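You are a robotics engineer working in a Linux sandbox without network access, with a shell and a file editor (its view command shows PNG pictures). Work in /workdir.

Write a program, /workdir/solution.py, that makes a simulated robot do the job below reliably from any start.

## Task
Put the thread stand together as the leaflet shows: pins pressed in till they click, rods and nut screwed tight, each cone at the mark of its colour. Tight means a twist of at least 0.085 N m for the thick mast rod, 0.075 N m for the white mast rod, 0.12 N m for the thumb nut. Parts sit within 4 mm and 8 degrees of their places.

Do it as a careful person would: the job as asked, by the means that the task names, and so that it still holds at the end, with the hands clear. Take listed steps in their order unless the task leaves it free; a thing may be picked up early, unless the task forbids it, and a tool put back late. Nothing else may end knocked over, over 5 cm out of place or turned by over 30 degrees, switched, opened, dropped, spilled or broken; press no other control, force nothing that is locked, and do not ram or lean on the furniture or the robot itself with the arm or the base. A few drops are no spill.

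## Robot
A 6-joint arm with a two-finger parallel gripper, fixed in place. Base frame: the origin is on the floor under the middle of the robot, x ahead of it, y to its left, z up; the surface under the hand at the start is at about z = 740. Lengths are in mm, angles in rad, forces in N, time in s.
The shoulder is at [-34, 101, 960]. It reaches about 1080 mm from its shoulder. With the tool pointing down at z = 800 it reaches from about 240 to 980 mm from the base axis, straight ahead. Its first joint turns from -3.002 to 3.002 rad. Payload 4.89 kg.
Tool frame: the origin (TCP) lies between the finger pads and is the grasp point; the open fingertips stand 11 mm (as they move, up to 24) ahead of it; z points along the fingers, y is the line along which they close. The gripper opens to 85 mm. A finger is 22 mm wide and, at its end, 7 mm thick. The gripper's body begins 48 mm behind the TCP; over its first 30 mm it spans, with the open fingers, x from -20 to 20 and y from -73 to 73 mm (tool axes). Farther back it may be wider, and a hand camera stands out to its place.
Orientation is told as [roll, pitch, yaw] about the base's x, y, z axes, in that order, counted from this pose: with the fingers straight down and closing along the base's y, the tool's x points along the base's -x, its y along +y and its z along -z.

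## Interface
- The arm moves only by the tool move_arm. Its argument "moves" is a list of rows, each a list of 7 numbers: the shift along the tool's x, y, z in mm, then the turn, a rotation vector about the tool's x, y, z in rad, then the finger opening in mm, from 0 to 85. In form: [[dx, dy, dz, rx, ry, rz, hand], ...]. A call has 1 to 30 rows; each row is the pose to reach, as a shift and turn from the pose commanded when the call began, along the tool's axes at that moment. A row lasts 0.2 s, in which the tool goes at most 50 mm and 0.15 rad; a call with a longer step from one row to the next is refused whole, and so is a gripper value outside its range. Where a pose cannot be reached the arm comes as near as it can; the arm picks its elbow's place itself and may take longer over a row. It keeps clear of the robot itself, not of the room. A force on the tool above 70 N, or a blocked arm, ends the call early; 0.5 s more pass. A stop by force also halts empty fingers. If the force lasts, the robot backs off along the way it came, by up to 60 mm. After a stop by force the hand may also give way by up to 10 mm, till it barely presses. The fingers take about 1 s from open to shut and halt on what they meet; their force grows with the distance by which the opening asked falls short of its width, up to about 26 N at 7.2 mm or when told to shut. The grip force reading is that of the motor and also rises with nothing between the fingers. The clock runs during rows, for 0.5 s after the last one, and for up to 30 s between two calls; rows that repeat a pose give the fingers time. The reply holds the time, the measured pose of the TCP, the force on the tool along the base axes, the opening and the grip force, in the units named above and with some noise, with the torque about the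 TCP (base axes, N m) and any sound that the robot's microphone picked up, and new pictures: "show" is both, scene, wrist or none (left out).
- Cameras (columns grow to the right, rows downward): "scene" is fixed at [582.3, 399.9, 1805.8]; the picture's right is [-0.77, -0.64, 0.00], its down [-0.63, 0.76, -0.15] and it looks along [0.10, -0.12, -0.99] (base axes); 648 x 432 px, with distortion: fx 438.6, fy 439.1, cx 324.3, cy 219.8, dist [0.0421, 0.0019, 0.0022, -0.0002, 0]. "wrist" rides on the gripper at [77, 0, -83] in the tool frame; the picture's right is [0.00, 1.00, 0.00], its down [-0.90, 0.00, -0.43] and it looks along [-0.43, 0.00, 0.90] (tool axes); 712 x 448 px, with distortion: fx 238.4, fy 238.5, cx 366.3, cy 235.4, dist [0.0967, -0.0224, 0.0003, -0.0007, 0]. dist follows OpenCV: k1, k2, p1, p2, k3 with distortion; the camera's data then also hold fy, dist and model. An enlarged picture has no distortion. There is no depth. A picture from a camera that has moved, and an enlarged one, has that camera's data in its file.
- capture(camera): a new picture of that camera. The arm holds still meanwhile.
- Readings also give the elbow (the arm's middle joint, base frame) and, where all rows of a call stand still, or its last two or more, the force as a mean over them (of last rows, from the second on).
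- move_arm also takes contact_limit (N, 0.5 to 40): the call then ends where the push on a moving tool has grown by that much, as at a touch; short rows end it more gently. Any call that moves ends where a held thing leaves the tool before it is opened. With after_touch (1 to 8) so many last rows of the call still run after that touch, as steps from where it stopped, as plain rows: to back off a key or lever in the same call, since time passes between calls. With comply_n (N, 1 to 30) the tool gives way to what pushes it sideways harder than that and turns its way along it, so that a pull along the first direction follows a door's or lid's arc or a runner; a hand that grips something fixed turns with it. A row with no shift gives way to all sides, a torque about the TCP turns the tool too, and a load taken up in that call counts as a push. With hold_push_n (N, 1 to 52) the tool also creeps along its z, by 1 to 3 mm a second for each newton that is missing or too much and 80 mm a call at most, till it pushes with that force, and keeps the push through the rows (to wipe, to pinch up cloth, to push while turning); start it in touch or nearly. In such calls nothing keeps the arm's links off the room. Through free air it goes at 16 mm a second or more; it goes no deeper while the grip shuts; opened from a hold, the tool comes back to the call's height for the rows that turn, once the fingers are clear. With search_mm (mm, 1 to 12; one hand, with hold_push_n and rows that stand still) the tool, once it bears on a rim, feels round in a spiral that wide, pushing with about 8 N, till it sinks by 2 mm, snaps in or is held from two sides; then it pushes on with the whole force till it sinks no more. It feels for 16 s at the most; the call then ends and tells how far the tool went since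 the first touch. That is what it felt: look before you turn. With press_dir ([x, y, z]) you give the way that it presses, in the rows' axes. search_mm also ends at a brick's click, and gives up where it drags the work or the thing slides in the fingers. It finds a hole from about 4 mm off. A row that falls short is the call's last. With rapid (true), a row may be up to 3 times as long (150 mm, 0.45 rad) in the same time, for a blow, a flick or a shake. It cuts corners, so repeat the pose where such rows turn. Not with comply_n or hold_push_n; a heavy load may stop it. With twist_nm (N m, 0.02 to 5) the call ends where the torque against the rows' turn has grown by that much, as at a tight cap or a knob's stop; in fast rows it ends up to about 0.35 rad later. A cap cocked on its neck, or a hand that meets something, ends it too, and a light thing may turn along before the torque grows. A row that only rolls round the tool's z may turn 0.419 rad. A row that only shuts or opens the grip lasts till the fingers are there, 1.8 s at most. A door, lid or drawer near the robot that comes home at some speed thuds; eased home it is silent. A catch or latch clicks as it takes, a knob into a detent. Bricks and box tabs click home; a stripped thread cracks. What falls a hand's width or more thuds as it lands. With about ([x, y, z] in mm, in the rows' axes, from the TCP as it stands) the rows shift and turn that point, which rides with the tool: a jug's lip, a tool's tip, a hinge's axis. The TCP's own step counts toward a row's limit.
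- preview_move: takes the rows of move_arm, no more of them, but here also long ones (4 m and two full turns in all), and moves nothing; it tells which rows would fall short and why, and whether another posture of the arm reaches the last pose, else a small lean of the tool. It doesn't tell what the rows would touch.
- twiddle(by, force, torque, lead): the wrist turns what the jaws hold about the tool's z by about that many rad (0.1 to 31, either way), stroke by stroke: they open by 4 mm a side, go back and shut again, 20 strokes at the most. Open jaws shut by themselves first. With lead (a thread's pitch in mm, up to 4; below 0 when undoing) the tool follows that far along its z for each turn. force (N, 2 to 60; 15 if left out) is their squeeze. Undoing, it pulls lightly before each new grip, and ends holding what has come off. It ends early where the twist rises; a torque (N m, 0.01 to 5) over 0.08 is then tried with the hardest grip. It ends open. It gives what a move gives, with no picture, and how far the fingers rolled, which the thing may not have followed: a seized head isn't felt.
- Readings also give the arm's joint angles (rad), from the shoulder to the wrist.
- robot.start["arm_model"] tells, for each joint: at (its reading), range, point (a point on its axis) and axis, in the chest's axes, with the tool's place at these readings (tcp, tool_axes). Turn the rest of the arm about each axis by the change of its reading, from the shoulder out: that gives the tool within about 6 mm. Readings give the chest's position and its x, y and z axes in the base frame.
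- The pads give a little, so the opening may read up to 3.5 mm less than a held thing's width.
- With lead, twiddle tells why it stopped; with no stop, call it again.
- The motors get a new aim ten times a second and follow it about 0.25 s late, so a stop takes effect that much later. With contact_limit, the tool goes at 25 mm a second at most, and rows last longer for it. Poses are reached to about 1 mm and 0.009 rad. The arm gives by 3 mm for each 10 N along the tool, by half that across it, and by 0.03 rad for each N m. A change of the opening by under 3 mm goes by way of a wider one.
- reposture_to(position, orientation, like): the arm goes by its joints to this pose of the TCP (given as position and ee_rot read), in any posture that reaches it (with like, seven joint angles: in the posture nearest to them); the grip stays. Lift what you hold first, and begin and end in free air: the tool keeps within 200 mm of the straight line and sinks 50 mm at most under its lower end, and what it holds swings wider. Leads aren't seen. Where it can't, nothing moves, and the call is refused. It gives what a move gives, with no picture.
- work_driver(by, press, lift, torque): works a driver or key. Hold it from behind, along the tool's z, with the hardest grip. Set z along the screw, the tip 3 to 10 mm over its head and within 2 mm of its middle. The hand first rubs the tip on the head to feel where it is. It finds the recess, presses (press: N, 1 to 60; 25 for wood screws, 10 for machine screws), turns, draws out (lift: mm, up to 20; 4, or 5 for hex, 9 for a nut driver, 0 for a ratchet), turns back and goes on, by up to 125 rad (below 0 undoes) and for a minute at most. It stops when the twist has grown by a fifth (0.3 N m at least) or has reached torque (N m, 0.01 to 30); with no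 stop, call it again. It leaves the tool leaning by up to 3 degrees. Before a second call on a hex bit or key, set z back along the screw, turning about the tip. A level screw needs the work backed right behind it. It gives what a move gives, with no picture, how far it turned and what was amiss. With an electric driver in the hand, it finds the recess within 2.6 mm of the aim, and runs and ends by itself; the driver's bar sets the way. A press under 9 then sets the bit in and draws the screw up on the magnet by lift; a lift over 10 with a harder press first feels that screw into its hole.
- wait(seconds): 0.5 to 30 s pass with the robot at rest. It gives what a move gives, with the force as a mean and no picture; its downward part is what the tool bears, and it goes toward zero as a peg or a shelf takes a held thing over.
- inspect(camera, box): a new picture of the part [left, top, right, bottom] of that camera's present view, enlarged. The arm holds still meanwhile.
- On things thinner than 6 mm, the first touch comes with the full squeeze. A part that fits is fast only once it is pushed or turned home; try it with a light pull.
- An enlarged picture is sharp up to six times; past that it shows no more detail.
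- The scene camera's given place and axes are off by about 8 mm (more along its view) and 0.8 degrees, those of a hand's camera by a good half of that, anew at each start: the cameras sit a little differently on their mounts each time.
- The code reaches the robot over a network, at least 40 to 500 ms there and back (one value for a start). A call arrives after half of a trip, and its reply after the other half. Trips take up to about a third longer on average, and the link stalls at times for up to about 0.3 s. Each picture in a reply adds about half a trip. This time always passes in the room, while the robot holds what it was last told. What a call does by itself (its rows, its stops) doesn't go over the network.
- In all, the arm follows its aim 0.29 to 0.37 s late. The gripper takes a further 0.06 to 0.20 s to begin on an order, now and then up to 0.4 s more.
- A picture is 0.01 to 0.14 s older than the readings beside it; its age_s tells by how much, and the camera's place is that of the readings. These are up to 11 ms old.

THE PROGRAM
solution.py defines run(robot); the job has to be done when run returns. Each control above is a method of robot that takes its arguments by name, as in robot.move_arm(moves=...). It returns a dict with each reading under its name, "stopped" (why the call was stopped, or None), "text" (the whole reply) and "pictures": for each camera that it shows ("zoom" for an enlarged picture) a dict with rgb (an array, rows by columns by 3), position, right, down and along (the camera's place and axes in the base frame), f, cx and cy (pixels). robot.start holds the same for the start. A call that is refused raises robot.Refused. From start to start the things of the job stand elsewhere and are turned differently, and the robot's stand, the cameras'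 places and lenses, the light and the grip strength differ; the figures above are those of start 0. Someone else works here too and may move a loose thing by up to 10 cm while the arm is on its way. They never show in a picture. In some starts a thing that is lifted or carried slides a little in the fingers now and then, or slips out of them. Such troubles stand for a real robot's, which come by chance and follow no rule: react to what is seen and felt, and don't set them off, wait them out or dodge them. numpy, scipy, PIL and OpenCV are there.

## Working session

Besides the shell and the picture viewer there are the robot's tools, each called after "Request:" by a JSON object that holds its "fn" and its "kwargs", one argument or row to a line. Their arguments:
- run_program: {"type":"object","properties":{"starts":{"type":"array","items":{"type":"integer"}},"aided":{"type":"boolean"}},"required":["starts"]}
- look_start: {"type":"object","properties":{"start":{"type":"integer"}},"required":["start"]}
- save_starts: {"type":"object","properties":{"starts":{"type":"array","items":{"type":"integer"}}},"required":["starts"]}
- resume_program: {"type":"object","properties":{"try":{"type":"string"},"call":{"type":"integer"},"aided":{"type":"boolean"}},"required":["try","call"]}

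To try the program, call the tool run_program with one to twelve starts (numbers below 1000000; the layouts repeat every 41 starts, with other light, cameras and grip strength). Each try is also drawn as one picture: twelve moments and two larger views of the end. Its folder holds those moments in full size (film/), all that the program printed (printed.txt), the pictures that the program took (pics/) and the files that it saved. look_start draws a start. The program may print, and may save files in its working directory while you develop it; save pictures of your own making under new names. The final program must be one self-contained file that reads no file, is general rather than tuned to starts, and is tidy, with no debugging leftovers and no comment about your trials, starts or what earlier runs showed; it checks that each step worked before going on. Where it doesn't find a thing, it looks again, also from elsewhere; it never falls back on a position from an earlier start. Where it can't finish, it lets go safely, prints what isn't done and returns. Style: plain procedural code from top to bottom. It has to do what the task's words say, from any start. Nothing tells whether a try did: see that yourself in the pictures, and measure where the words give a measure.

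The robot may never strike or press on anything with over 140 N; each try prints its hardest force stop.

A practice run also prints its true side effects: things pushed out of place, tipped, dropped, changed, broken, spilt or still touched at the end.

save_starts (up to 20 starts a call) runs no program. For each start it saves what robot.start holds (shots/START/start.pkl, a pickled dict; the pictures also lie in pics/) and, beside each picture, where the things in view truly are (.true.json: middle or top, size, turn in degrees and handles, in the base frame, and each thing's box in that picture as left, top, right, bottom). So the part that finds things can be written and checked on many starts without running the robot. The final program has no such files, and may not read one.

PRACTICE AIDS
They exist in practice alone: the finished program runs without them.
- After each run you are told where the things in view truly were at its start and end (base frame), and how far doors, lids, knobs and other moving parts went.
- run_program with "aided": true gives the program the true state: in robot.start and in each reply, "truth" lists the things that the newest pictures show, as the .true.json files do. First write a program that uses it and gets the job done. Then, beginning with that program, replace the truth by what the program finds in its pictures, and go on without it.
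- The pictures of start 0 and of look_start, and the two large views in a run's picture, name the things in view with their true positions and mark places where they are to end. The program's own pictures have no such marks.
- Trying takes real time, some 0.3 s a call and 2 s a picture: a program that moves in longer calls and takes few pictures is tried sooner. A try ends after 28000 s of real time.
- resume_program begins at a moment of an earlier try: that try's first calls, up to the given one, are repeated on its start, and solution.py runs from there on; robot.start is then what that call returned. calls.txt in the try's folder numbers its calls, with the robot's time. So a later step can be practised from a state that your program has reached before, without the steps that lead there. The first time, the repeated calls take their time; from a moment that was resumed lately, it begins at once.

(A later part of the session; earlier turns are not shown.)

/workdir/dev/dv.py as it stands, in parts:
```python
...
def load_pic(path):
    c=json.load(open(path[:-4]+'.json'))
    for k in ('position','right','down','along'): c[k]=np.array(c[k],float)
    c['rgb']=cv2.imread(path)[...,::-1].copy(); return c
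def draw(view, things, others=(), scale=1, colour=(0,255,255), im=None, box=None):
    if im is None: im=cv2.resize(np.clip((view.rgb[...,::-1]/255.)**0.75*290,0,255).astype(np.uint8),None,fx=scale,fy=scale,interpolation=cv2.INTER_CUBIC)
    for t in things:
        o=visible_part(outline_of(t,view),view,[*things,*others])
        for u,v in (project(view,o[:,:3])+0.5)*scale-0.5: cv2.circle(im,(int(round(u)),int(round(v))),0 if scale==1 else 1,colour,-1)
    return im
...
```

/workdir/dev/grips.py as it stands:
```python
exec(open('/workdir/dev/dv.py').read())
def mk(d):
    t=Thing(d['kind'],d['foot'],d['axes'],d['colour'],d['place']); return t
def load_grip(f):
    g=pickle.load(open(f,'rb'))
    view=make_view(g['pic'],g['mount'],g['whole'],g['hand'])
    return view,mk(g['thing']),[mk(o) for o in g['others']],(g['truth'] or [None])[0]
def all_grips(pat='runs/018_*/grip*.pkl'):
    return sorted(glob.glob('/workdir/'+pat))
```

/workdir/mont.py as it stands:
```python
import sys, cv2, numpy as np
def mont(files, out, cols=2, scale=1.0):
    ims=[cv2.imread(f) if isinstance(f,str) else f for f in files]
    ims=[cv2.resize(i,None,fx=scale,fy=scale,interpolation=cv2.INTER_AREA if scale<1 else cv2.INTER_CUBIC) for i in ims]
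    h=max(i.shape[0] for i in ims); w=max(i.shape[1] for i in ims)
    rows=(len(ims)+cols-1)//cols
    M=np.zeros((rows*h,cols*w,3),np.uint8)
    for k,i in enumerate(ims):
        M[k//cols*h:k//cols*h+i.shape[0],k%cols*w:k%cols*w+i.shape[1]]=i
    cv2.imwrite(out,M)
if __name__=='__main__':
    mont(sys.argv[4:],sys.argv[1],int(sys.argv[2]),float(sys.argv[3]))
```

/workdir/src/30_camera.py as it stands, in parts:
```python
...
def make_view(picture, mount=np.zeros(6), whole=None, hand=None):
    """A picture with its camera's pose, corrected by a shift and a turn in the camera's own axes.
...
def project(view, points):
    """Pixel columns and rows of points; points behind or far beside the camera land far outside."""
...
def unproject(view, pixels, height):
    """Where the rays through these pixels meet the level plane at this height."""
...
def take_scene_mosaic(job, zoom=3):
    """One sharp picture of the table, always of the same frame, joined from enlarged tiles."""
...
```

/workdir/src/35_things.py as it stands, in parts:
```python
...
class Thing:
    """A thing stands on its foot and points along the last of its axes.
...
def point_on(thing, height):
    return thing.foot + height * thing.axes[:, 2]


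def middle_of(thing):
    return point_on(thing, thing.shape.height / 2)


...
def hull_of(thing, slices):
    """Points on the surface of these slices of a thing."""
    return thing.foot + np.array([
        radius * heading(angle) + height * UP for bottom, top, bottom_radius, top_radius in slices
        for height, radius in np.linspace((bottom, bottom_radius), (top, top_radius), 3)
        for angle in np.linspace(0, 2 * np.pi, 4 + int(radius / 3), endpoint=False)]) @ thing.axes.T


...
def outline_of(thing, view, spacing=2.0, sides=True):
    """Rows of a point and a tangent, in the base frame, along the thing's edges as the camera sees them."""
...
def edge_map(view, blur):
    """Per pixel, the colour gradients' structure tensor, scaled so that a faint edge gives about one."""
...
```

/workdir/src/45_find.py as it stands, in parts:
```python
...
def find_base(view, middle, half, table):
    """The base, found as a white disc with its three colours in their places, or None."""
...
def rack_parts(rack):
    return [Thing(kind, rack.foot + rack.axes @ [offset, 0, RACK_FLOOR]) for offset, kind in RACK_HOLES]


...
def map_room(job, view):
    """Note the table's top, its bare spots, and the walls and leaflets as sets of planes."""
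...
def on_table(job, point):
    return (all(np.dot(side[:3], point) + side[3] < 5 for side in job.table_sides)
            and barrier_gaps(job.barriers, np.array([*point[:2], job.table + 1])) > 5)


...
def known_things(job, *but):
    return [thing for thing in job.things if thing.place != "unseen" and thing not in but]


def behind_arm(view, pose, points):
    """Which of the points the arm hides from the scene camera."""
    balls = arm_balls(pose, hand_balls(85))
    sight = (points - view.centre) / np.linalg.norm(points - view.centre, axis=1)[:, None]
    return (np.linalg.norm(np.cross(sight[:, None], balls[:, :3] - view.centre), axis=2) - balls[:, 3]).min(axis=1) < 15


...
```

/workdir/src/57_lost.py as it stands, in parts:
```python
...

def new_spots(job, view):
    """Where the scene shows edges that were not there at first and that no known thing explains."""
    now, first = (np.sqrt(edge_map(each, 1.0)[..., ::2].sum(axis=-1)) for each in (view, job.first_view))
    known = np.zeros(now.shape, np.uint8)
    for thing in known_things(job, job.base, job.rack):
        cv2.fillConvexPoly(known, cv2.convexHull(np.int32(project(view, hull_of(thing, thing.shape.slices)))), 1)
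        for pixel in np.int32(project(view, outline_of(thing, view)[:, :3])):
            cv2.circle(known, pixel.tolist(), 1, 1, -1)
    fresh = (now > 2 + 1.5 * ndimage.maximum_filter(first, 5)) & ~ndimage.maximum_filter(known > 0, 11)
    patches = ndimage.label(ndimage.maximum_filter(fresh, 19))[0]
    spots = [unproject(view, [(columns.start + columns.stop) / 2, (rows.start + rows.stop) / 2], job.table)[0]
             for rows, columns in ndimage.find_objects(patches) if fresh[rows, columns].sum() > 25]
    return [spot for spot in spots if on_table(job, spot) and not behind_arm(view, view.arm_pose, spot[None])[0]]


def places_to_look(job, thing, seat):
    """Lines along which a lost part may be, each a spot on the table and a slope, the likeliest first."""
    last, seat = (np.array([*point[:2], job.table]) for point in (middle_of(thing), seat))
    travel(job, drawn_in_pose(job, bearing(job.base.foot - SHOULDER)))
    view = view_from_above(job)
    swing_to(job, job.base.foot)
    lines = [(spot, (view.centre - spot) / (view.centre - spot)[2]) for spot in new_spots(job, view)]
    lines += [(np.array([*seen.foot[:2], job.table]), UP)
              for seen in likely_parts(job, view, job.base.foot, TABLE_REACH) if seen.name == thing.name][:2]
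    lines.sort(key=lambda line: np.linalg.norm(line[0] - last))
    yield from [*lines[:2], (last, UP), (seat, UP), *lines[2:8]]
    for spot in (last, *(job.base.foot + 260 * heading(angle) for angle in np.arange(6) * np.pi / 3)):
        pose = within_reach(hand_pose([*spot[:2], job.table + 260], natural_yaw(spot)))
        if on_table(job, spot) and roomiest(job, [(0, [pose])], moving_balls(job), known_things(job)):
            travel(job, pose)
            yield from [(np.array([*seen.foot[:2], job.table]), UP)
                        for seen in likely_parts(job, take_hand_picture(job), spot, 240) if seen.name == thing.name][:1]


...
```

View /workdir/tmp/a.png

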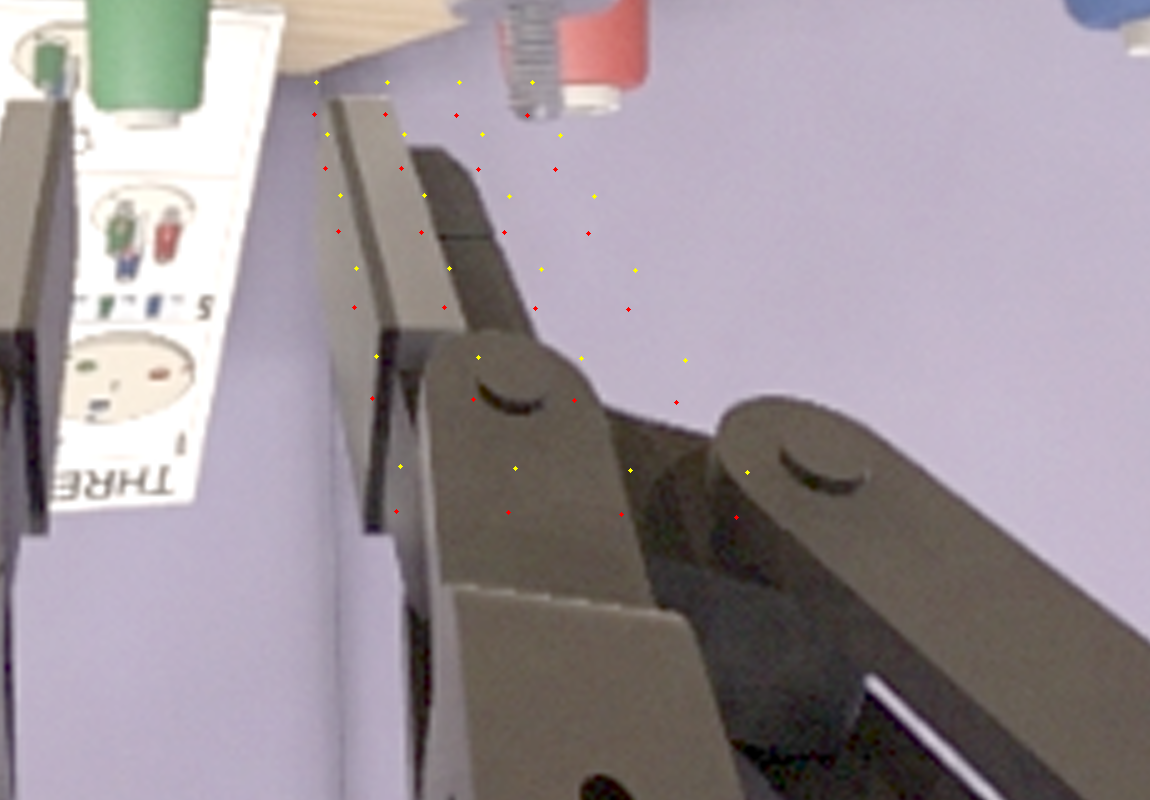

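```bash
cd /workdir && python3 summ.py 021 start7 | sed 's/the //g; s/NOTE //g; s/DROP.*{/{/' | cut -c1-260 | head -20; python3 summ.py 021 start9 | sed 's/the //g; s/NOTE //g; s/DROP.*{/{/' | cut -c1-260 | head -12; grep -h "POSTURE.*pin\|snap" runs/021_start7/trace.txt runs/021_start9/trace.txt | cut -c1-200
```

```text
== 021_start7
   29 thick rod: {('thick mast rod', 646.0, 109.0, 808.0, 0)} !48 thick rod slipped out of fingers
   48 thick rod: search 1 spots found(lean0 true-est=[ 0.4 -0.7  0.2] ttilt=0 ) 0.2 5.5
   146 pin: {('spool pin', 550.0, 122.0, 780.0, 0), ('spool pin', 538.0, 202.0, 744.0, 90), ( !164 pin slipped out of fingers
   164 pin: search 3 spots found(lean90 true-est=[-0.3 -0.2  1.3] ttilt=90 ) putdown@202 [p68 mv0.4,1.2 lean91.1 err0.3,-2.2 tilt90] !213 pin has to be gripped anew
   213 pin: putdown@223 !232 pin has to be gripped anew
   267 pin: {('spool pin', 593.0, 110.0, 780.0, 0), ('spool pin', 622.0, 312.0, 780.0, 177),  !286 pin slipped out of fingers
   286 pin: search 4 spots found(lean110 true-est=[-0.4 -0.9  1.6] ttilt=112 ) putdown@320 [p101 mv0.2,0.3 lean93.2 err1.9,-4.0 tilt92] !329 pin has to be gripped anew
   329 pin: putdown@339 !348 pin has to be gripped anew
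   384 pin: {('spool pin', 609.0, 223.0, 780.0, 1), ('spool pin', 659.0, 245.0, 760.0, 90), ( !402 pin slipped out of fingers
   402 pin: search 5 spots found(lean89 true-est=[-0.3 -0.4  1. ] ttilt=90 ) 0.1 3.2c
   462 holder: {('cone holder', 556.0, 605.0, 758.0, 0), ('cone holder', 526.0, 309.0, 754.0, !483 holder slipped out of fingers
   483 holder: search 5 spots found(lean98 true-est=[ 0.3 -1.1  1.6] ttilt=98 ) putdown@521 !530 holder has to be gripped anew
   562 holder: {('cone holder', 692.0, 506.0, 758.0, 0), ('cone holder', 506.0, 252.0, 758.0, !582 holder slipped out of fingers
   582 holder: search 7 spots no found(lean0 true-est=[-0.4 -1.2  0.5] ttilt=0 ) 0.1 14.8
   650 holder: {('cone holder', 734.0, 440.0, 754.0, 98), ('cone holder', 609.0, 223.0, 774.0 !671 holder slipped out of fingers
   671 holder: search 8 spots no found(lean98 true-est=[ 0.1 -0.3  1.3] ttilt=98 ) putdown@717 !727 holder has to be gripped anew
   727 holder: putdown@737 !746 holder has to be gripped anew
   746 holder: putdown@756 !764 holder has to be gripped anew
   764 holder: putdown@774 !783 holder has to be gripped anew
== 021_start9
   113 pin: {('spool pin', 698.0, 401.0, 791.0, 0), ('spool pin', 682.0, 178.0, 780.0, 0), (' !129 pin slipped out of fingers
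   129 pin: search 3 spots found(lean0 true-est=[ 0.2 -0.4 -0.1] ttilt=0 ) -0.5 3.3c
   185 pin: {('spool pin', 682.0, 178.0, 780.0, 0), ('spool pin', 656.0, 253.0, 744.0, 90), ( !205 pin slipped out of fingers
   205 pin: search 5 spots no found(lean90 true-est=[-0.1 -0.4  0.4] ttilt=90 ) putdown@249 !258 pin has to be gripped anew
   258 pin: [p71 mv0.5,-3.8 lean2.5 err-0.8,4.1 tilt180] -4.0 3.4c
   321 holder: {('cone holder', 753.0, 596.0, 758.0, 0), ('cone holder', 804.0, 599.0, 754.0, !342 holder slipped out of fingers
   342 holder: search 7 spots no found(lean6 true-est=[ 57.9 274.2  18.6] ttilt=0 ) !373 there is no room to grip holder
   373 holder: !374 there is no room to grip holder
   374 holder: !375 there is no room to grip holder
   375 holder: !376 there is no room to grip holder
   376 holder: !377 there is no room to grip holder
[183]       POSTURE pic 59 q=0.63 <pin loose [503.4 205.5 743.5] lean90.7> 2 true-est=[-0.3 -0.5  0.9] ttilt=90 tyaw=-95.0
[257]         . move 21  t=675.6 p=[621.3, 312.5, 807.3] F=[-2.01, -2.84, 13.21] Tz=-0.02 w=8.2  ['heard: snap']
[305]       POSTURE pic 94 q=0.68 <pin loose [593.1 219.2 764. ] lean107.9> 2 true-est=[-0.6 -1.9  2.7] ttilt=112 tyaw=-3.0
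[374]         . move 20  t=930.5 p=[610.3, 222.7, 807.5] F=[-1.4, -2.25, 10.08] Tz=-0.02 w=7.7  ['heard: snap']
[421]       POSTURE pic 126 q=0.66 <pin loose [624.3 240.7 758.7] lean89.1> 6 true-est=[ 0.1 -0.7  0.7] ttilt=90 tyaw=-82.0
[453]         . move 19  t=1103.2 p=[691.2, 237.1, 806.9] F=[-0.4, -0.75, 8.93] Tz=-0.01 w=7.4  ['heard: snap']
[145]       POSTURE pic 33 q=0.61 <pin loose [697.3 400.4 761.2] lean1.9> 4 true-est=[ 0.1 -0.4 -5.1] ttilt=0 tyaw=-155.0
[175]         . move 20  t=460.6 p=[704.9, 410.5, 808.5] F=[-2.4, -1.19, 8.78] Tz=0.06 w=8.0  ['heard: snap']
[221]       POSTURE pic 54 q=0.61 <pin loose [730.  365.  770.6] lean2.3> 6 true-est=[-25.8  44.7 -25.6] ttilt=0 tyaw=-147.0
[233]       POSTURE pic 60 q=0.88 <pin loose [620.7 255.2 744.5] lean90.1> 2 true-est=[ 0.3 -0.4 -0.5] ttilt=90 tyaw=-93.0
[279]         . move 19  t=687.7 p=[693.4, 321.7, 807.6] F=[0.92, -1.29, 9.8] Tz=-0.02 w=7.9  ['heard: snap']
[311]         . move 20  t=748.5 p=[776.9, 357.5, 808.0] F=[-3.03, -2.14, 10.77] Tz=-0.01 w=7.9  ['heard: snap']
```

```bash
cd /workdir && cat > dev/t_pinend.py <<'E'
import sys,glob; sys.path.insert(0,'dev')
from dv import *
def load_exam(p):
    d=pickle.load(open(p,'rb')); mk=lambda o:Thing(o['kind'],o['foot'],o['axes'],o['colour'],o['place'])
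    views=[make_view(g,d['mount'],d['whole'],h) for g,h in d['views']]
    for v in views: v.wood=d['wood']
    return d,views,mk(d['thing']),[mk(o) for o in d['things']]
def pics_of(run):
    return [x for x in sorted(glob.glob(f'runs/{run}/pics/*.png'),key=lambda x:int(x.split('/')[-1].split('_')[0])) if not x.split('/')[-1].startswith('000')]
if __name__=='__main__':
  ims=[]
  for run,n in (('021_start9',60),('021_start7',59),('021_start7',126)):
    d,views,th,oth=load_exam(f'runs/{run}/exam{n:03d}.pkl'); f=pics_of(run)
    for k in (1,2,3):
        v=make_view(load_pic(f[n+k-1]),d['mount'],d['whole']); im=draw(v,[],scale=2)
        row=[]
        for h in (0,70):
            c=(project(v,point_on(th,h))+.5)*2; row.append(cv2.getRectSubPix(im,(200,200),(float(c[0]),float(c[1]))))
        ims.append(np.hstack(row))
  mont(ims,'tmp/a.png',3,1.0)
E
python3 dev/t_pinend.py
```

```text
(no output)
```

View /workdir/tmp/a.png

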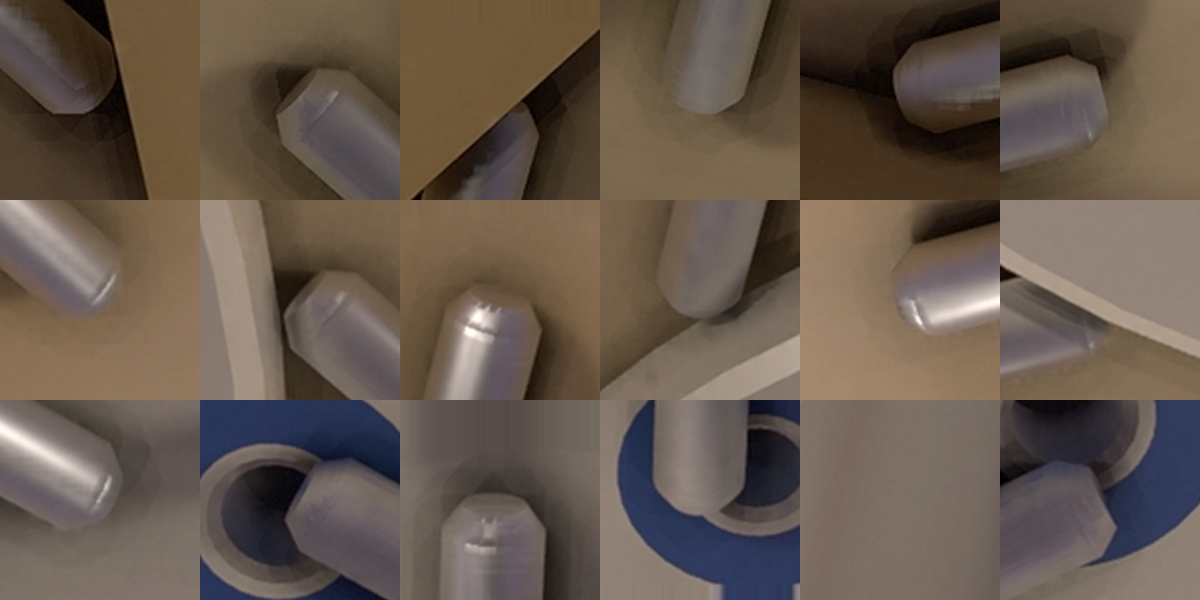

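```bash
cd /workdir && grep -h "POSTURE\|NOTE\|examine\|new_spots\|DROP" runs/021_start9/trace.txt | awk '{n=substr($1,2)+0} n>340' | cut -c1-330; ls runs/021_start9/spots*; grep -h "POSTURE\|NOTE found\|NOTE no" runs/021_start10/trace.txt | cut -c1-150
```

```text
[342]     DROP the holder slipped out of the fingers tcp [709.3 410.9 905.1] base [724.6 363.4 739.8] {('cone holder', 753.0, 596.0, 758.0, 0), ('cone holder', 804.0, 599.0, 754.0, 98), ('cone holder', 886.0, 538.0, 758.0, 0)}
[352]     > new_spots 
[352]     < new_spots [[736.9 145.7 739.8] [687.  171.  739.8] [649.2 197.  739.8] [747.4 381.9 739.8]] 0s
[352]     NOTE 7 spots
[352]     > examine <holder unseen [716.3 406.1 878.5] lean17.2> [747.4 381.9 739.8] [-0.3  0.1  1. ]
[358]       POSTURE pic 92 q=0.32 <holder loose [782.5 357.  757.5] lean112.2> 6 true-est=[117.2 171.4   7.3] ttilt=0 tyaw=-4.0
[358]     < examine False 19s
[358]     NOTE no
[358]     > examine <holder unseen [716.3 406.1 878.5] lean17.2> [710.1 341.6 739.8] [-0.3  0.2  1. ]
[364]       POSTURE pic 95 q=0.49 <holder loose [693.3 317.7 722.2] lean9.0> 5 true-est=[ 58.3 275.9  18. ] ttilt=0 tyaw=-18.0
[372]     < examine True 30s
[372]     NOTE found(lean6 true-est=[ 57.9 274.2  18.6] ttilt=0 )
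runs/021_start9/spots030.png
runs/021_start9/spots051.png
runs/021_start9/spots089.png
[65]       POSTURE pic 33 q=0.88 <thick rod loose [686.4 225.5 740. ] lean0.3> 2 true-est=[-0.6  0.5 -0.5] ttilt=0 tyaw=-82.0
[71]     NOTE found(lean0 true-est=[-0.7  0.4 -0.5] ttilt=0 )
[211]       POSTURE pic 58 q=0.96 <pin loose [603.4 321.5 740.4] lean0.2> 2 true-est=[-0.3  0.5 -0.4] ttilt=0 tyaw=-121.0
[217]     NOTE found(lean0 true-est=[-0.2  0.8 -0.2] ttilt=0 )
[284]       POSTURE pic 83 q=0.87 <pin loose [637.4 355.9 753.2] lean0.4> 2 true-est=[-0.4  0.4 -0.2] ttilt=1 tyaw=-106.0
[290]     NOTE found(lean0 true-est=[-0.5  0.9 -0.8] ttilt=1 )
[382]       POSTURE pic 111 q=0.90 <holder loose [386.9 337.8 740.3] lean0.2> 1 true-est=[-0.9  0.3 -0.3] ttilt=0 tyaw=-135.0
[388]     NOTE found(lean0 true-est=[-1.   0.3 -0.3] ttilt=0 )
[426]       POSTURE pic 131 q=0.84 <holder loose [389.3 362.4 756.5] lean98.8> 1 true-est=[-1.1  0.3  0.3] ttilt=98 tyaw=-163.0
[432]     NOTE found(lean99 true-est=[-1.1  0.4  0.7] ttilt=98 )
[518]       POSTURE pic 162 q=0.88 <holder loose [567.7 497.5 756.6] lean98.2> 1 true-est=[-0.4  0.3 -0. ] ttilt=98 tyaw=179.0
[524]     NOTE found(lean99 true-est=[-0.5  0.3  0.6] ttilt=98 )
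[667]       POSTURE pic 205 q=0.25 <green cone loose [699.2 373.6 758.5] lean95.4> 7 true-est=[ 42.8 146.7   7.5] ttilt=94 tyaw=157.0
[667]     NOTE no
[673]       POSTURE pic 208 q=0.33 <green cone loose [660.7 381.6 840.9] lean177.0> 6 true-est=[114.2 162.6 -36.4] ttilt=94 tyaw=157.0
[673]     NOTE no
[679]       POSTURE pic 211 q=0.40 <green cone loose [704.6 424.2 835.8] lean174.8> 2 true-est=[ 74.1 123.2 -31.4] ttilt=94 tyaw=157.0
[679]     NOTE no
[685]       POSTURE pic 214 q=0.32 <green cone loose [655.6 376.7 843.4] lean169.2> 5 true-est=[114.7 162.9 -39.6] ttilt=94 tyaw=157.0
[685]     NOTE no
[691]       POSTURE pic 217 q=0.80 <green cone loose [759.6 504.9 765.8] lean94.6> 1 true-est=[-0.3  0.5 -0.4] ttilt=94 tyaw=157.0
[697]     NOTE found(lean94 true-est=[-0.5  0.6 -0.2] ttilt=94 )
[775]       POSTURE pic 246 q=0.30 <blue cone loose [753.1 393.7 862.4] lean90.1> 7 true-est=[  66.2   95.7 -100.3] ttilt=94 tyaw=-112.0
[775]     NOTE no
[781]       POSTURE pic 249 q=0.32 <blue cone loose [687.4 378.4 843.3] lean173.8> 9 true-est=[ 91.7 129.2 -39. ] ttilt=94 tyaw=-112.0
[781]     NOTE no
[787]       POSTURE pic 252 q=0.31 <blue cone loose [742.6 370.7 791.5] lean93.6> 5 true-est=[ 67.9 103.9 -26.8] ttilt=94 tyaw=-112.0
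[787]     NOTE no
[793]       POSTURE pic 255 q=0.30 <blue cone loose [704.9 375.1 840.2] lean177.7> 5 true-est=[ 73.9 126.2 -35.8] ttilt=94 tyaw=-112.0
[793]     NOTE no
[799]       POSTURE pic 258 q=0.81 <blue cone loose [818.9 486.5 765. ] lean93.5> 1 true-est=[-1.  -0.3 -0.5] ttilt=94 tyaw=-112.0
[805]     NOTE found(lean94 true-est=[-1.  -0.2 -0.3] ttilt=94 )
[881]       POSTURE pic 287 q=0.92 <white rod loose [709.2 200.6 768.6] lean90.1> 2 true-est=[-1.   0.1 -0.5] ttilt=90 tyaw=-67.0
[887]     NOTE found(lean90 true-est=[-0.8  0.2 -0.3] ttilt=90 )
[1042]       POSTURE pic 318 q=0.68 <ring loose [532.6 271.4 746.8] lean12.1> 2 true-est=[-1.   0.5  0.4] ttilt=14 tyaw=-6.0
[1048]     NOTE found(lean12 true-est=[-1.2  0.4  0.5] ttilt=14 )
[1120]       POSTURE pic 345 q=0.47 <nut loose [741.  118.4 751.8] lean83.4> 2 true-est=[ 86.9 185.2  -4.7] ttilt=0 tyaw=-12.0
[1126]     NOTE no
[1132]       POSTURE pic 351 q=0.48 <nut loose [714.4 199.6 778.4] lean110.0> 2 true-est=[119.5 118.3 -27.6] ttilt=0 tyaw=-12.0
[1138]     NOTE no
[1144]       POSTURE pic 357 q=0.29 <nut loose [764.5 216.  746.4] lean97.2> 1 true-est=[ 69.8 102.3   2.6] ttilt=0 tyaw=-12.0
[1144]     NOTE no
[1152]       POSTURE pic 360 q=0.40 <nut loose [669.2 379.9 866.3] lean80.4> 10 true-est=[ 157.3  -62.4 -119.6] ttilt=0 tyaw=-12.0
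[1152]     NOTE no
[1158]       POSTURE pic 363 q=0.88 <nut loose [832.2 310.3 740.6] lean0.4> 1 true-est=[-1.2  0.7 -0.6] ttilt=0 tyaw=-12.0
[1164]     NOTE found(lean0 true-est=[-1.2  0.6 -0.5] ttilt=0 )
```

```bash
cd /workdir && python3 - <<'E'
import cv2,glob
from mont import mont
f=sorted(glob.glob('runs/021_start10/spots*.png')); print(f)
ims=[cv2.imread(x) for x in ['runs/021_start9/spots089.png',f[-5]]]
print(ims[0].shape)
mont(ims,'tmp/a.png',2,0.6)
E
```

```text
['runs/021_start10/spots030.png', 'runs/021_start10/spots055.png', 'runs/021_start10/spots080.png', 'runs/021_start10/spots108.png', 'runs/021_start10/spots128.png', 'runs/021_start10/spots159.png', 'runs/021_start10/spots202.png', 'runs/021_start10/spots243.png', 'runs/021_start10/spots284.png', 'runs/021_start10/spots315.png', 'runs/021_start10/spots342.png']
(1164, 1164, 3)
```

View /workdir/tmp/a.png

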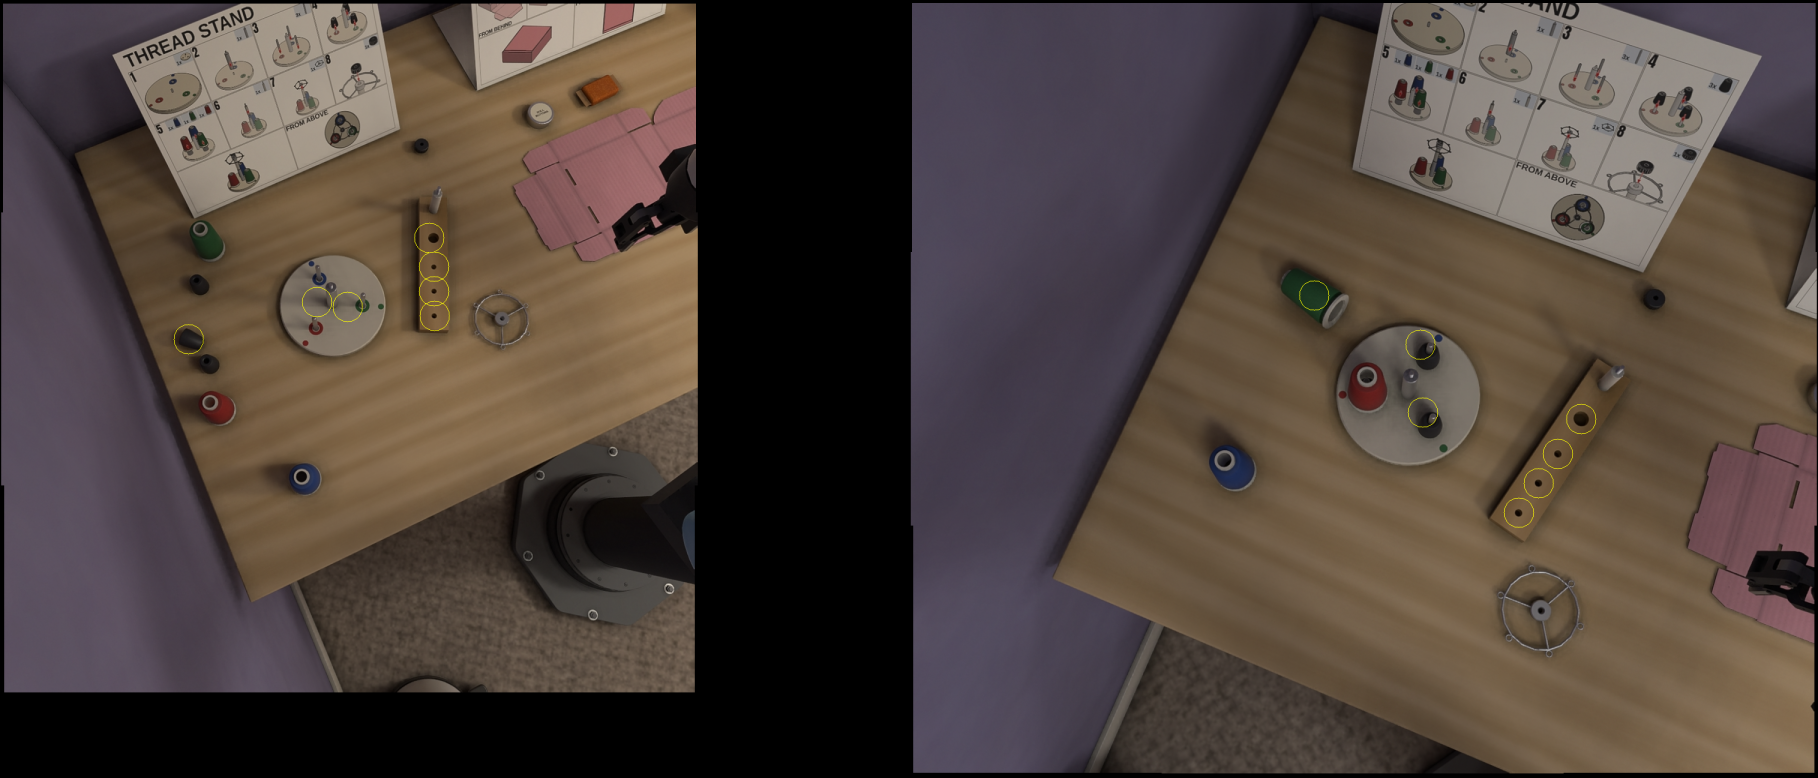

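```bash
cd /workdir && cat dev/drops_lib.py dev/t_lost.py; ls runs/021_start10/pics | sort -n | head -40 | tr '\n' ' '; cat runs/021_start10/pics/001_zoom.json | head -c 600
```

```text
exec(open('/workdir/dev/grips.py').read())
def load_drop(f):
    d=pickle.load(open(f,'rb'))
    views=[make_view(p,d['mount'],d['whole'],h) for p,h in d['views']]
    for v in views: v.wood=d['wood']
    return d,views,[mk(t) for t in d['things']]
exec(open('/workdir/dev/drops_lib.py').read())
rng=np.random.default_rng(1); ims=[]
for f in sorted(glob.glob(sys.argv[1])):
    d,views,things=load_drop(f); tr=d['truth']
    if tr is None or len(views)<3: continue
    if len(sys.argv)>2 and d['name'].split()[-1] not in sys.argv[2]: continue
    kind='cone' if 'cone' in d['name'] else d['name']
    c=np.array(tr['centre']); spot=c+[*rng.uniform(-15,15,2),0]
    t0=time.time()
    q,t=best_posture(views[1:],Thing(kind,c),things,[np.array([*spot[:2],d['table']+h]) for h in (0,16)])
    print(f[-19:],d['name'],f"q={q:.2f} err",c-middle_of(t),'lean %.0f'%np.degrees(np.arccos(t.axes[2,2])),tr['tilt'],f"{time.time()-t0:.0f}s",flush=True)
    if np.linalg.norm(c-middle_of(t))>2.5 or q<0.6:
        ims+=[cv2.resize(draw(v,[t],things),None,fx=0.55,fy=0.55,interpolation=cv2.INTER_AREA) for v in views[1:]]
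if ims: mont(ims[:16],'tmp/a.png',4)
000_scene.json 000_scene.png 000_wrist.json 000_wrist.png 002_zoom.json 002_zoom.png 003_zoom.json 003_zoom.png 004_zoom.json 004_zoom.png 005_zoom.json 005_zoom.png 006_zoom.json 006_zoom.png 007_zoom.json 007_zoom.png 008_zoom.json 008_zoom.png 009_zoom.json 009_zoom.png 011_zoom.json 011_zoom.png 015_wrist.json 015_wrist.png 016_zoom.json 016_zoom.png 019_zoom.json 019_zoom.png 021_zoom.json 021_zoom.png 024_zoom.json 024_zoom.png 027_zoom.json 027_zoom.png 031_zoom.json 031_zoom.png 037_zoom.json 037_zoom.png 043_wrist.json 043_wrist.png cat: runs/021_start10/pics/001_zoom.json: No such file or directory
```

```bash
cd /workdir && cat > dev/t_spots.py <<'E'
import sys,glob,re; sys.path.insert(0,'dev')
from t_pinend import *
def mosaic(run,files,mount):
    it=iter(files); robot=SimpleNamespace(start={'pictures':{'scene':load_pic(f'runs/{run}/pics/000_scene.png')}},inspect=lambda **k:{'pictures':{'zoom':load_pic(next(it))}})
    job=SimpleNamespace(robot=robot,scene_mount=mount,pose=np.array([300,-300,1040,-1.,0]))
    return take_scene_mosaic(job)
def cases():
  for run in sorted(x[5:] for x in glob.glob('runs/021_*')):
    f=pics_of(run); cz=load_pic(f'runs/{run}/pics/000_scene.png')['position']
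    scene=[i for i,x in enumerate(f) if np.linalg.norm(np.array(json.load(open(x[:-4]+'.json'))['position'])-cz)<1]
    n=next(i for i in range(99) if i not in scene)
    drops=[(int(m.group(1)),m.group(2)) for m in re.finditer(r'\[(\d+)\] +DROP the (.*) slipped',open(f'runs/{run}/trace.txt').read())]
    first=None
    for s in sorted(glob.glob(f'runs/{run}/spots*.png')):
        k=int(s[-7:-4]); ex=sorted(x for x in glob.glob(f'runs/{run}/exam*.pkl') if int(x[-7:-4])>k)[0]
        d,_,th,others=load_exam(ex)
        if first is None:
            first=mosaic(run,f[:n],np.zeros(6)); seen=find_base(first,others[0].foot,100,740); err=others[0].foot-seen.foot
            mount=np.r_[err@first.axes,0,0,0]; first.centre=first.centre+err
        view=mosaic(run,f[k-n:k],mount)
        # the true place: the last accepted exam before the next spots picture
        nxt=[int(x[-7:-4]) for x in glob.glob(f'runs/{run}/spots*.png') if int(x[-7:-4])>k]+[9999]
        last=sorted(x for x in glob.glob(f'runs/{run}/exam*.pkl') if k<int(x[-7:-4])<min(nxt))[-1]
        true=middle_of(load_exam(last)[2])
        if run.endswith('9') and k==89: true=np.array([804,599,754.])
        job=SimpleNamespace(things=others,base=others[0],rack=others[1],table=others[0].foot[2],first_view=first,table_sides=[],barriers=[])
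        yield run,k,job,view,th,true
if __name__=='__main__':
    pickle.dump([(r,k,{**vars(j),'things':[vars(t) for t in j.things],'base':0,'rack':0},v,th.name,true) for r,k,j,v,th,true in cases()],open('tmp/spots.pkl','wb'))
E
python3 dev/t_spots.py; ls -la tmp/spots.pkl
cat > dev/t_spots2.py <<'E'
import sys; sys.path.insert(0,'dev')
from dv import *
for r,k,j,view,name,true in pickle.load(open('tmp/spots.pkl','rb')):
    job=SimpleNamespace(**j); job.things=[Thing(o['kind'],o['foot'],o['axes'],o['colour'],o['place']) for o in job.things]; job.base,job.rack=job.things[:2]
    map_room(job,job.first_view); view.arm_pose=np.array([300,-300,1040,-1.,0])
    res=new_spots(job,view); pix=project(view,true)
    print(r[4:],k,name,[(round(s[0]),'*' if np.linalg.norm(project(view,s[1])-pix)<25 else '') for s in res])
E
python3 - <<'E'
import re
p='/workdir/src/57_lost.py'; s=open(p).read()
a=s.index('def new_spots'); b=s.index('def places_to_look')
s=s[:a]+'''def new_spots(job, view):
    """Where the scene shows edges that were not there at first and that no known thing explains.
    Returns pairs of the edges' strength and a spot on the table, the strongest first."""
    now, first = (np.sqrt(edge_map(each, 1.0)[..., ::2].sum(axis=-1)) for each in (view, job.first_view))
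    known = np.zeros(now.shape, np.uint8)
    for thing in known_things(job, job.base, job.rack):
        cv2.fillConvexPoly(known, cv2.convexHull(np.int32(project(view, hull_of(thing, thing.shape.slices)))), 1)
        for pixel in np.int32(project(view, outline_of(thing, view)[:, :3])):
            cv2.circle(known, pixel.tolist(), 1, 1, -1)
    for part in rack_parts(job.rack):
        cv2.fillConvexPoly(known, cv2.convexHull(np.int32(project(view, hull_of(part, [[14, 15, 7, 7]])))), 1)
    fresh = np.clip(now - 2 - 1.5 * ndimage.maximum_filter(first, 5), 0, 6) * ~ndimage.maximum_filter(known > 0, 11)
    spots = []
    for rows, columns in ndimage.find_objects(ndimage.label(ndimage.maximum_filter(fresh > 0, 19))[0]):
        spot = unproject(view, [(columns.start + columns.stop) / 2, (rows.start + rows.stop) / 2], job.table)[0]
        if on_table(job, spot) and not behind_arm(view, view.arm_pose, spot[None])[0]:
            spots.append((fresh[rows, columns].sum(), spot))
    return sorted((pair for pair in spots if pair[0] > 15), key=lambda pair: -pair[0])


'''+s[b:]
open(p,'w').write(s)
E
python3 dev/t_spots2.py
```

```text
-rw-r--r-- 1 agent agent 388240748 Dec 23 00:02 tmp/spots.pkl
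start10 30 thick rod [(1688, '*'), (23, '')]
start10 55 pin [(3482, ''), (351, '*'), (72, ''), (21, '')]
start10 80 pin [(543, ''), (383, ''), (168, '*'), (123, ''), (46, ''), (24, '')]
start10 108 holder [(6055, '*'), (26, '')]
start10 128 holder [(5413, '*'), (26, '')]
start10 159 holder [(5246, '*'), (203, ''), (28, '')]
start10 202 green cone [(11833, '*'), (236, ''), (166, ''), (27, '')]
start10 243 blue cone [(13415, '*'), (151, ''), (76, ''), (26, '')]
start10 284 white rod [(3873, '*'), (2167, ''), (57, '')]
start10 315 ring [(18599, '*'), (42, ''), (26, '')]
start10 342 nut [(4087, '*'), (25, ''), (23, '')]
start7 30 thick rod [(448, '*')]
start7 56 pin [(3945, '*')]
start7 91 pin [(3894, '*')]
start7 123 pin [(2188, '*')]
start7 148 holder [(5356, '*')]
start7 181 holder [(5034, '*'), (401, ''), (386, '')]
start7 214 holder [(5445, '*'), (454, ''), (394, ''), (328, '')]
start8 30 thick rod [(10944, '*')]
start8 59 pin [(3163, '*'), (138, '')]
start9 30 pin [(390, '*'), (66, ''), (55, ''), (28, '')]
start9 51 pin [(1634, '*'), (55, '')]
start9 89 holder [(4104, '*'), (689, ''), (410, ''), (361, ''), (342, ''), (59, ''), (37, ''), (18, ''), (15, '')]
```

```bash
cd /workdir && rm tmp/spots.pkl.bak 2>/dev/null; ls runs | tr '\n' ' '; ls runs/021_start10; python3 - <<'E'
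import glob,pickle,re
for d in sorted(glob.glob('runs/01[5-9]_*')+glob.glob('runs/02*')):
    try: t=open(d+'/trace.txt').read()
    except: continue
    if 'check_seated nut' not in t: continue
    r=re.findall(r'confirm pic \d+ <ring (?:seated|done).*tyaw=(\S+)',t); b=re.findall(r'<base done.*tyaw=(\S+)',t)
    print(d,r,b[-1:] )
E
tail -5 runs/021_start10/printed.txt
```

```text
001_start0 003_start0 004_start0 005_start0 006_start0 007_start0 008_start0 009_start0 010_start0 010_start3 011_start3 012_start3 013_start1 013_start12 013_start13 013_start17 013_start19 013_start2 013_start5 013_start6 013_start7 013_start8 014_start14 014_start6 015_start0 016_start0 017_start1 018_start1 018_start2 018_start3 018_start4 019_start2 019_start4 019_start5 019_start6 020_start7 020_start8 020_start9 021_start10 021_start7 021_start8 021_start9 calls.txt
exam033.pkl
exam058.pkl
exam083.pkl
exam111.pkl
exam131.pkl
exam162.pkl
exam205.pkl
exam208.pkl
exam211.pkl
exam214.pkl
exam217.pkl
exam246.pkl
exam249.pkl
exam252.pkl
exam255.pkl
exam258.pkl
exam287.pkl
exam318.pkl
exam345.pkl
exam351.pkl
exam357.pkl
exam360.pkl
exam363.pkl
film
film.png
grip040.pkl
grip065.pkl
grip066.pkl
grip090.pkl
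grip095.pkl
grip138.pkl
grip143.pkl
grip169.pkl
grip174.pkl
grip181.pkl
grip187.pkl
grip224.pkl
grip228.pkl
grip265.pkl
grip269.pkl
grip294.pkl
grip298.pkl
grip326.pkl
grip371.pkl
pics
printed.txt
solution.py
spots030.png
spots055.png
spots080.png
spots108.png
spots128.png
spots159.png
spots202.png
spots243.png
spots284.png
spots315.png
spots342.png
trace.txt
runs/019_start2 ['-157.0'] ['-66.0']
runs/019_start4 ['-67.0'] ['-98.0']
runs/019_start5 ['-90.0'] ['-121.0']
runs/021_start10 ['-75.0'] ['-106.0']
Trying again: the white rod slipped out of the fingers.
Trying again: the white rod has to be gripped anew.
Trying again: the ring slipped out of the fingers.
Trying again: the nut slipped out of the fingers.
The thread stand is assembled.
```

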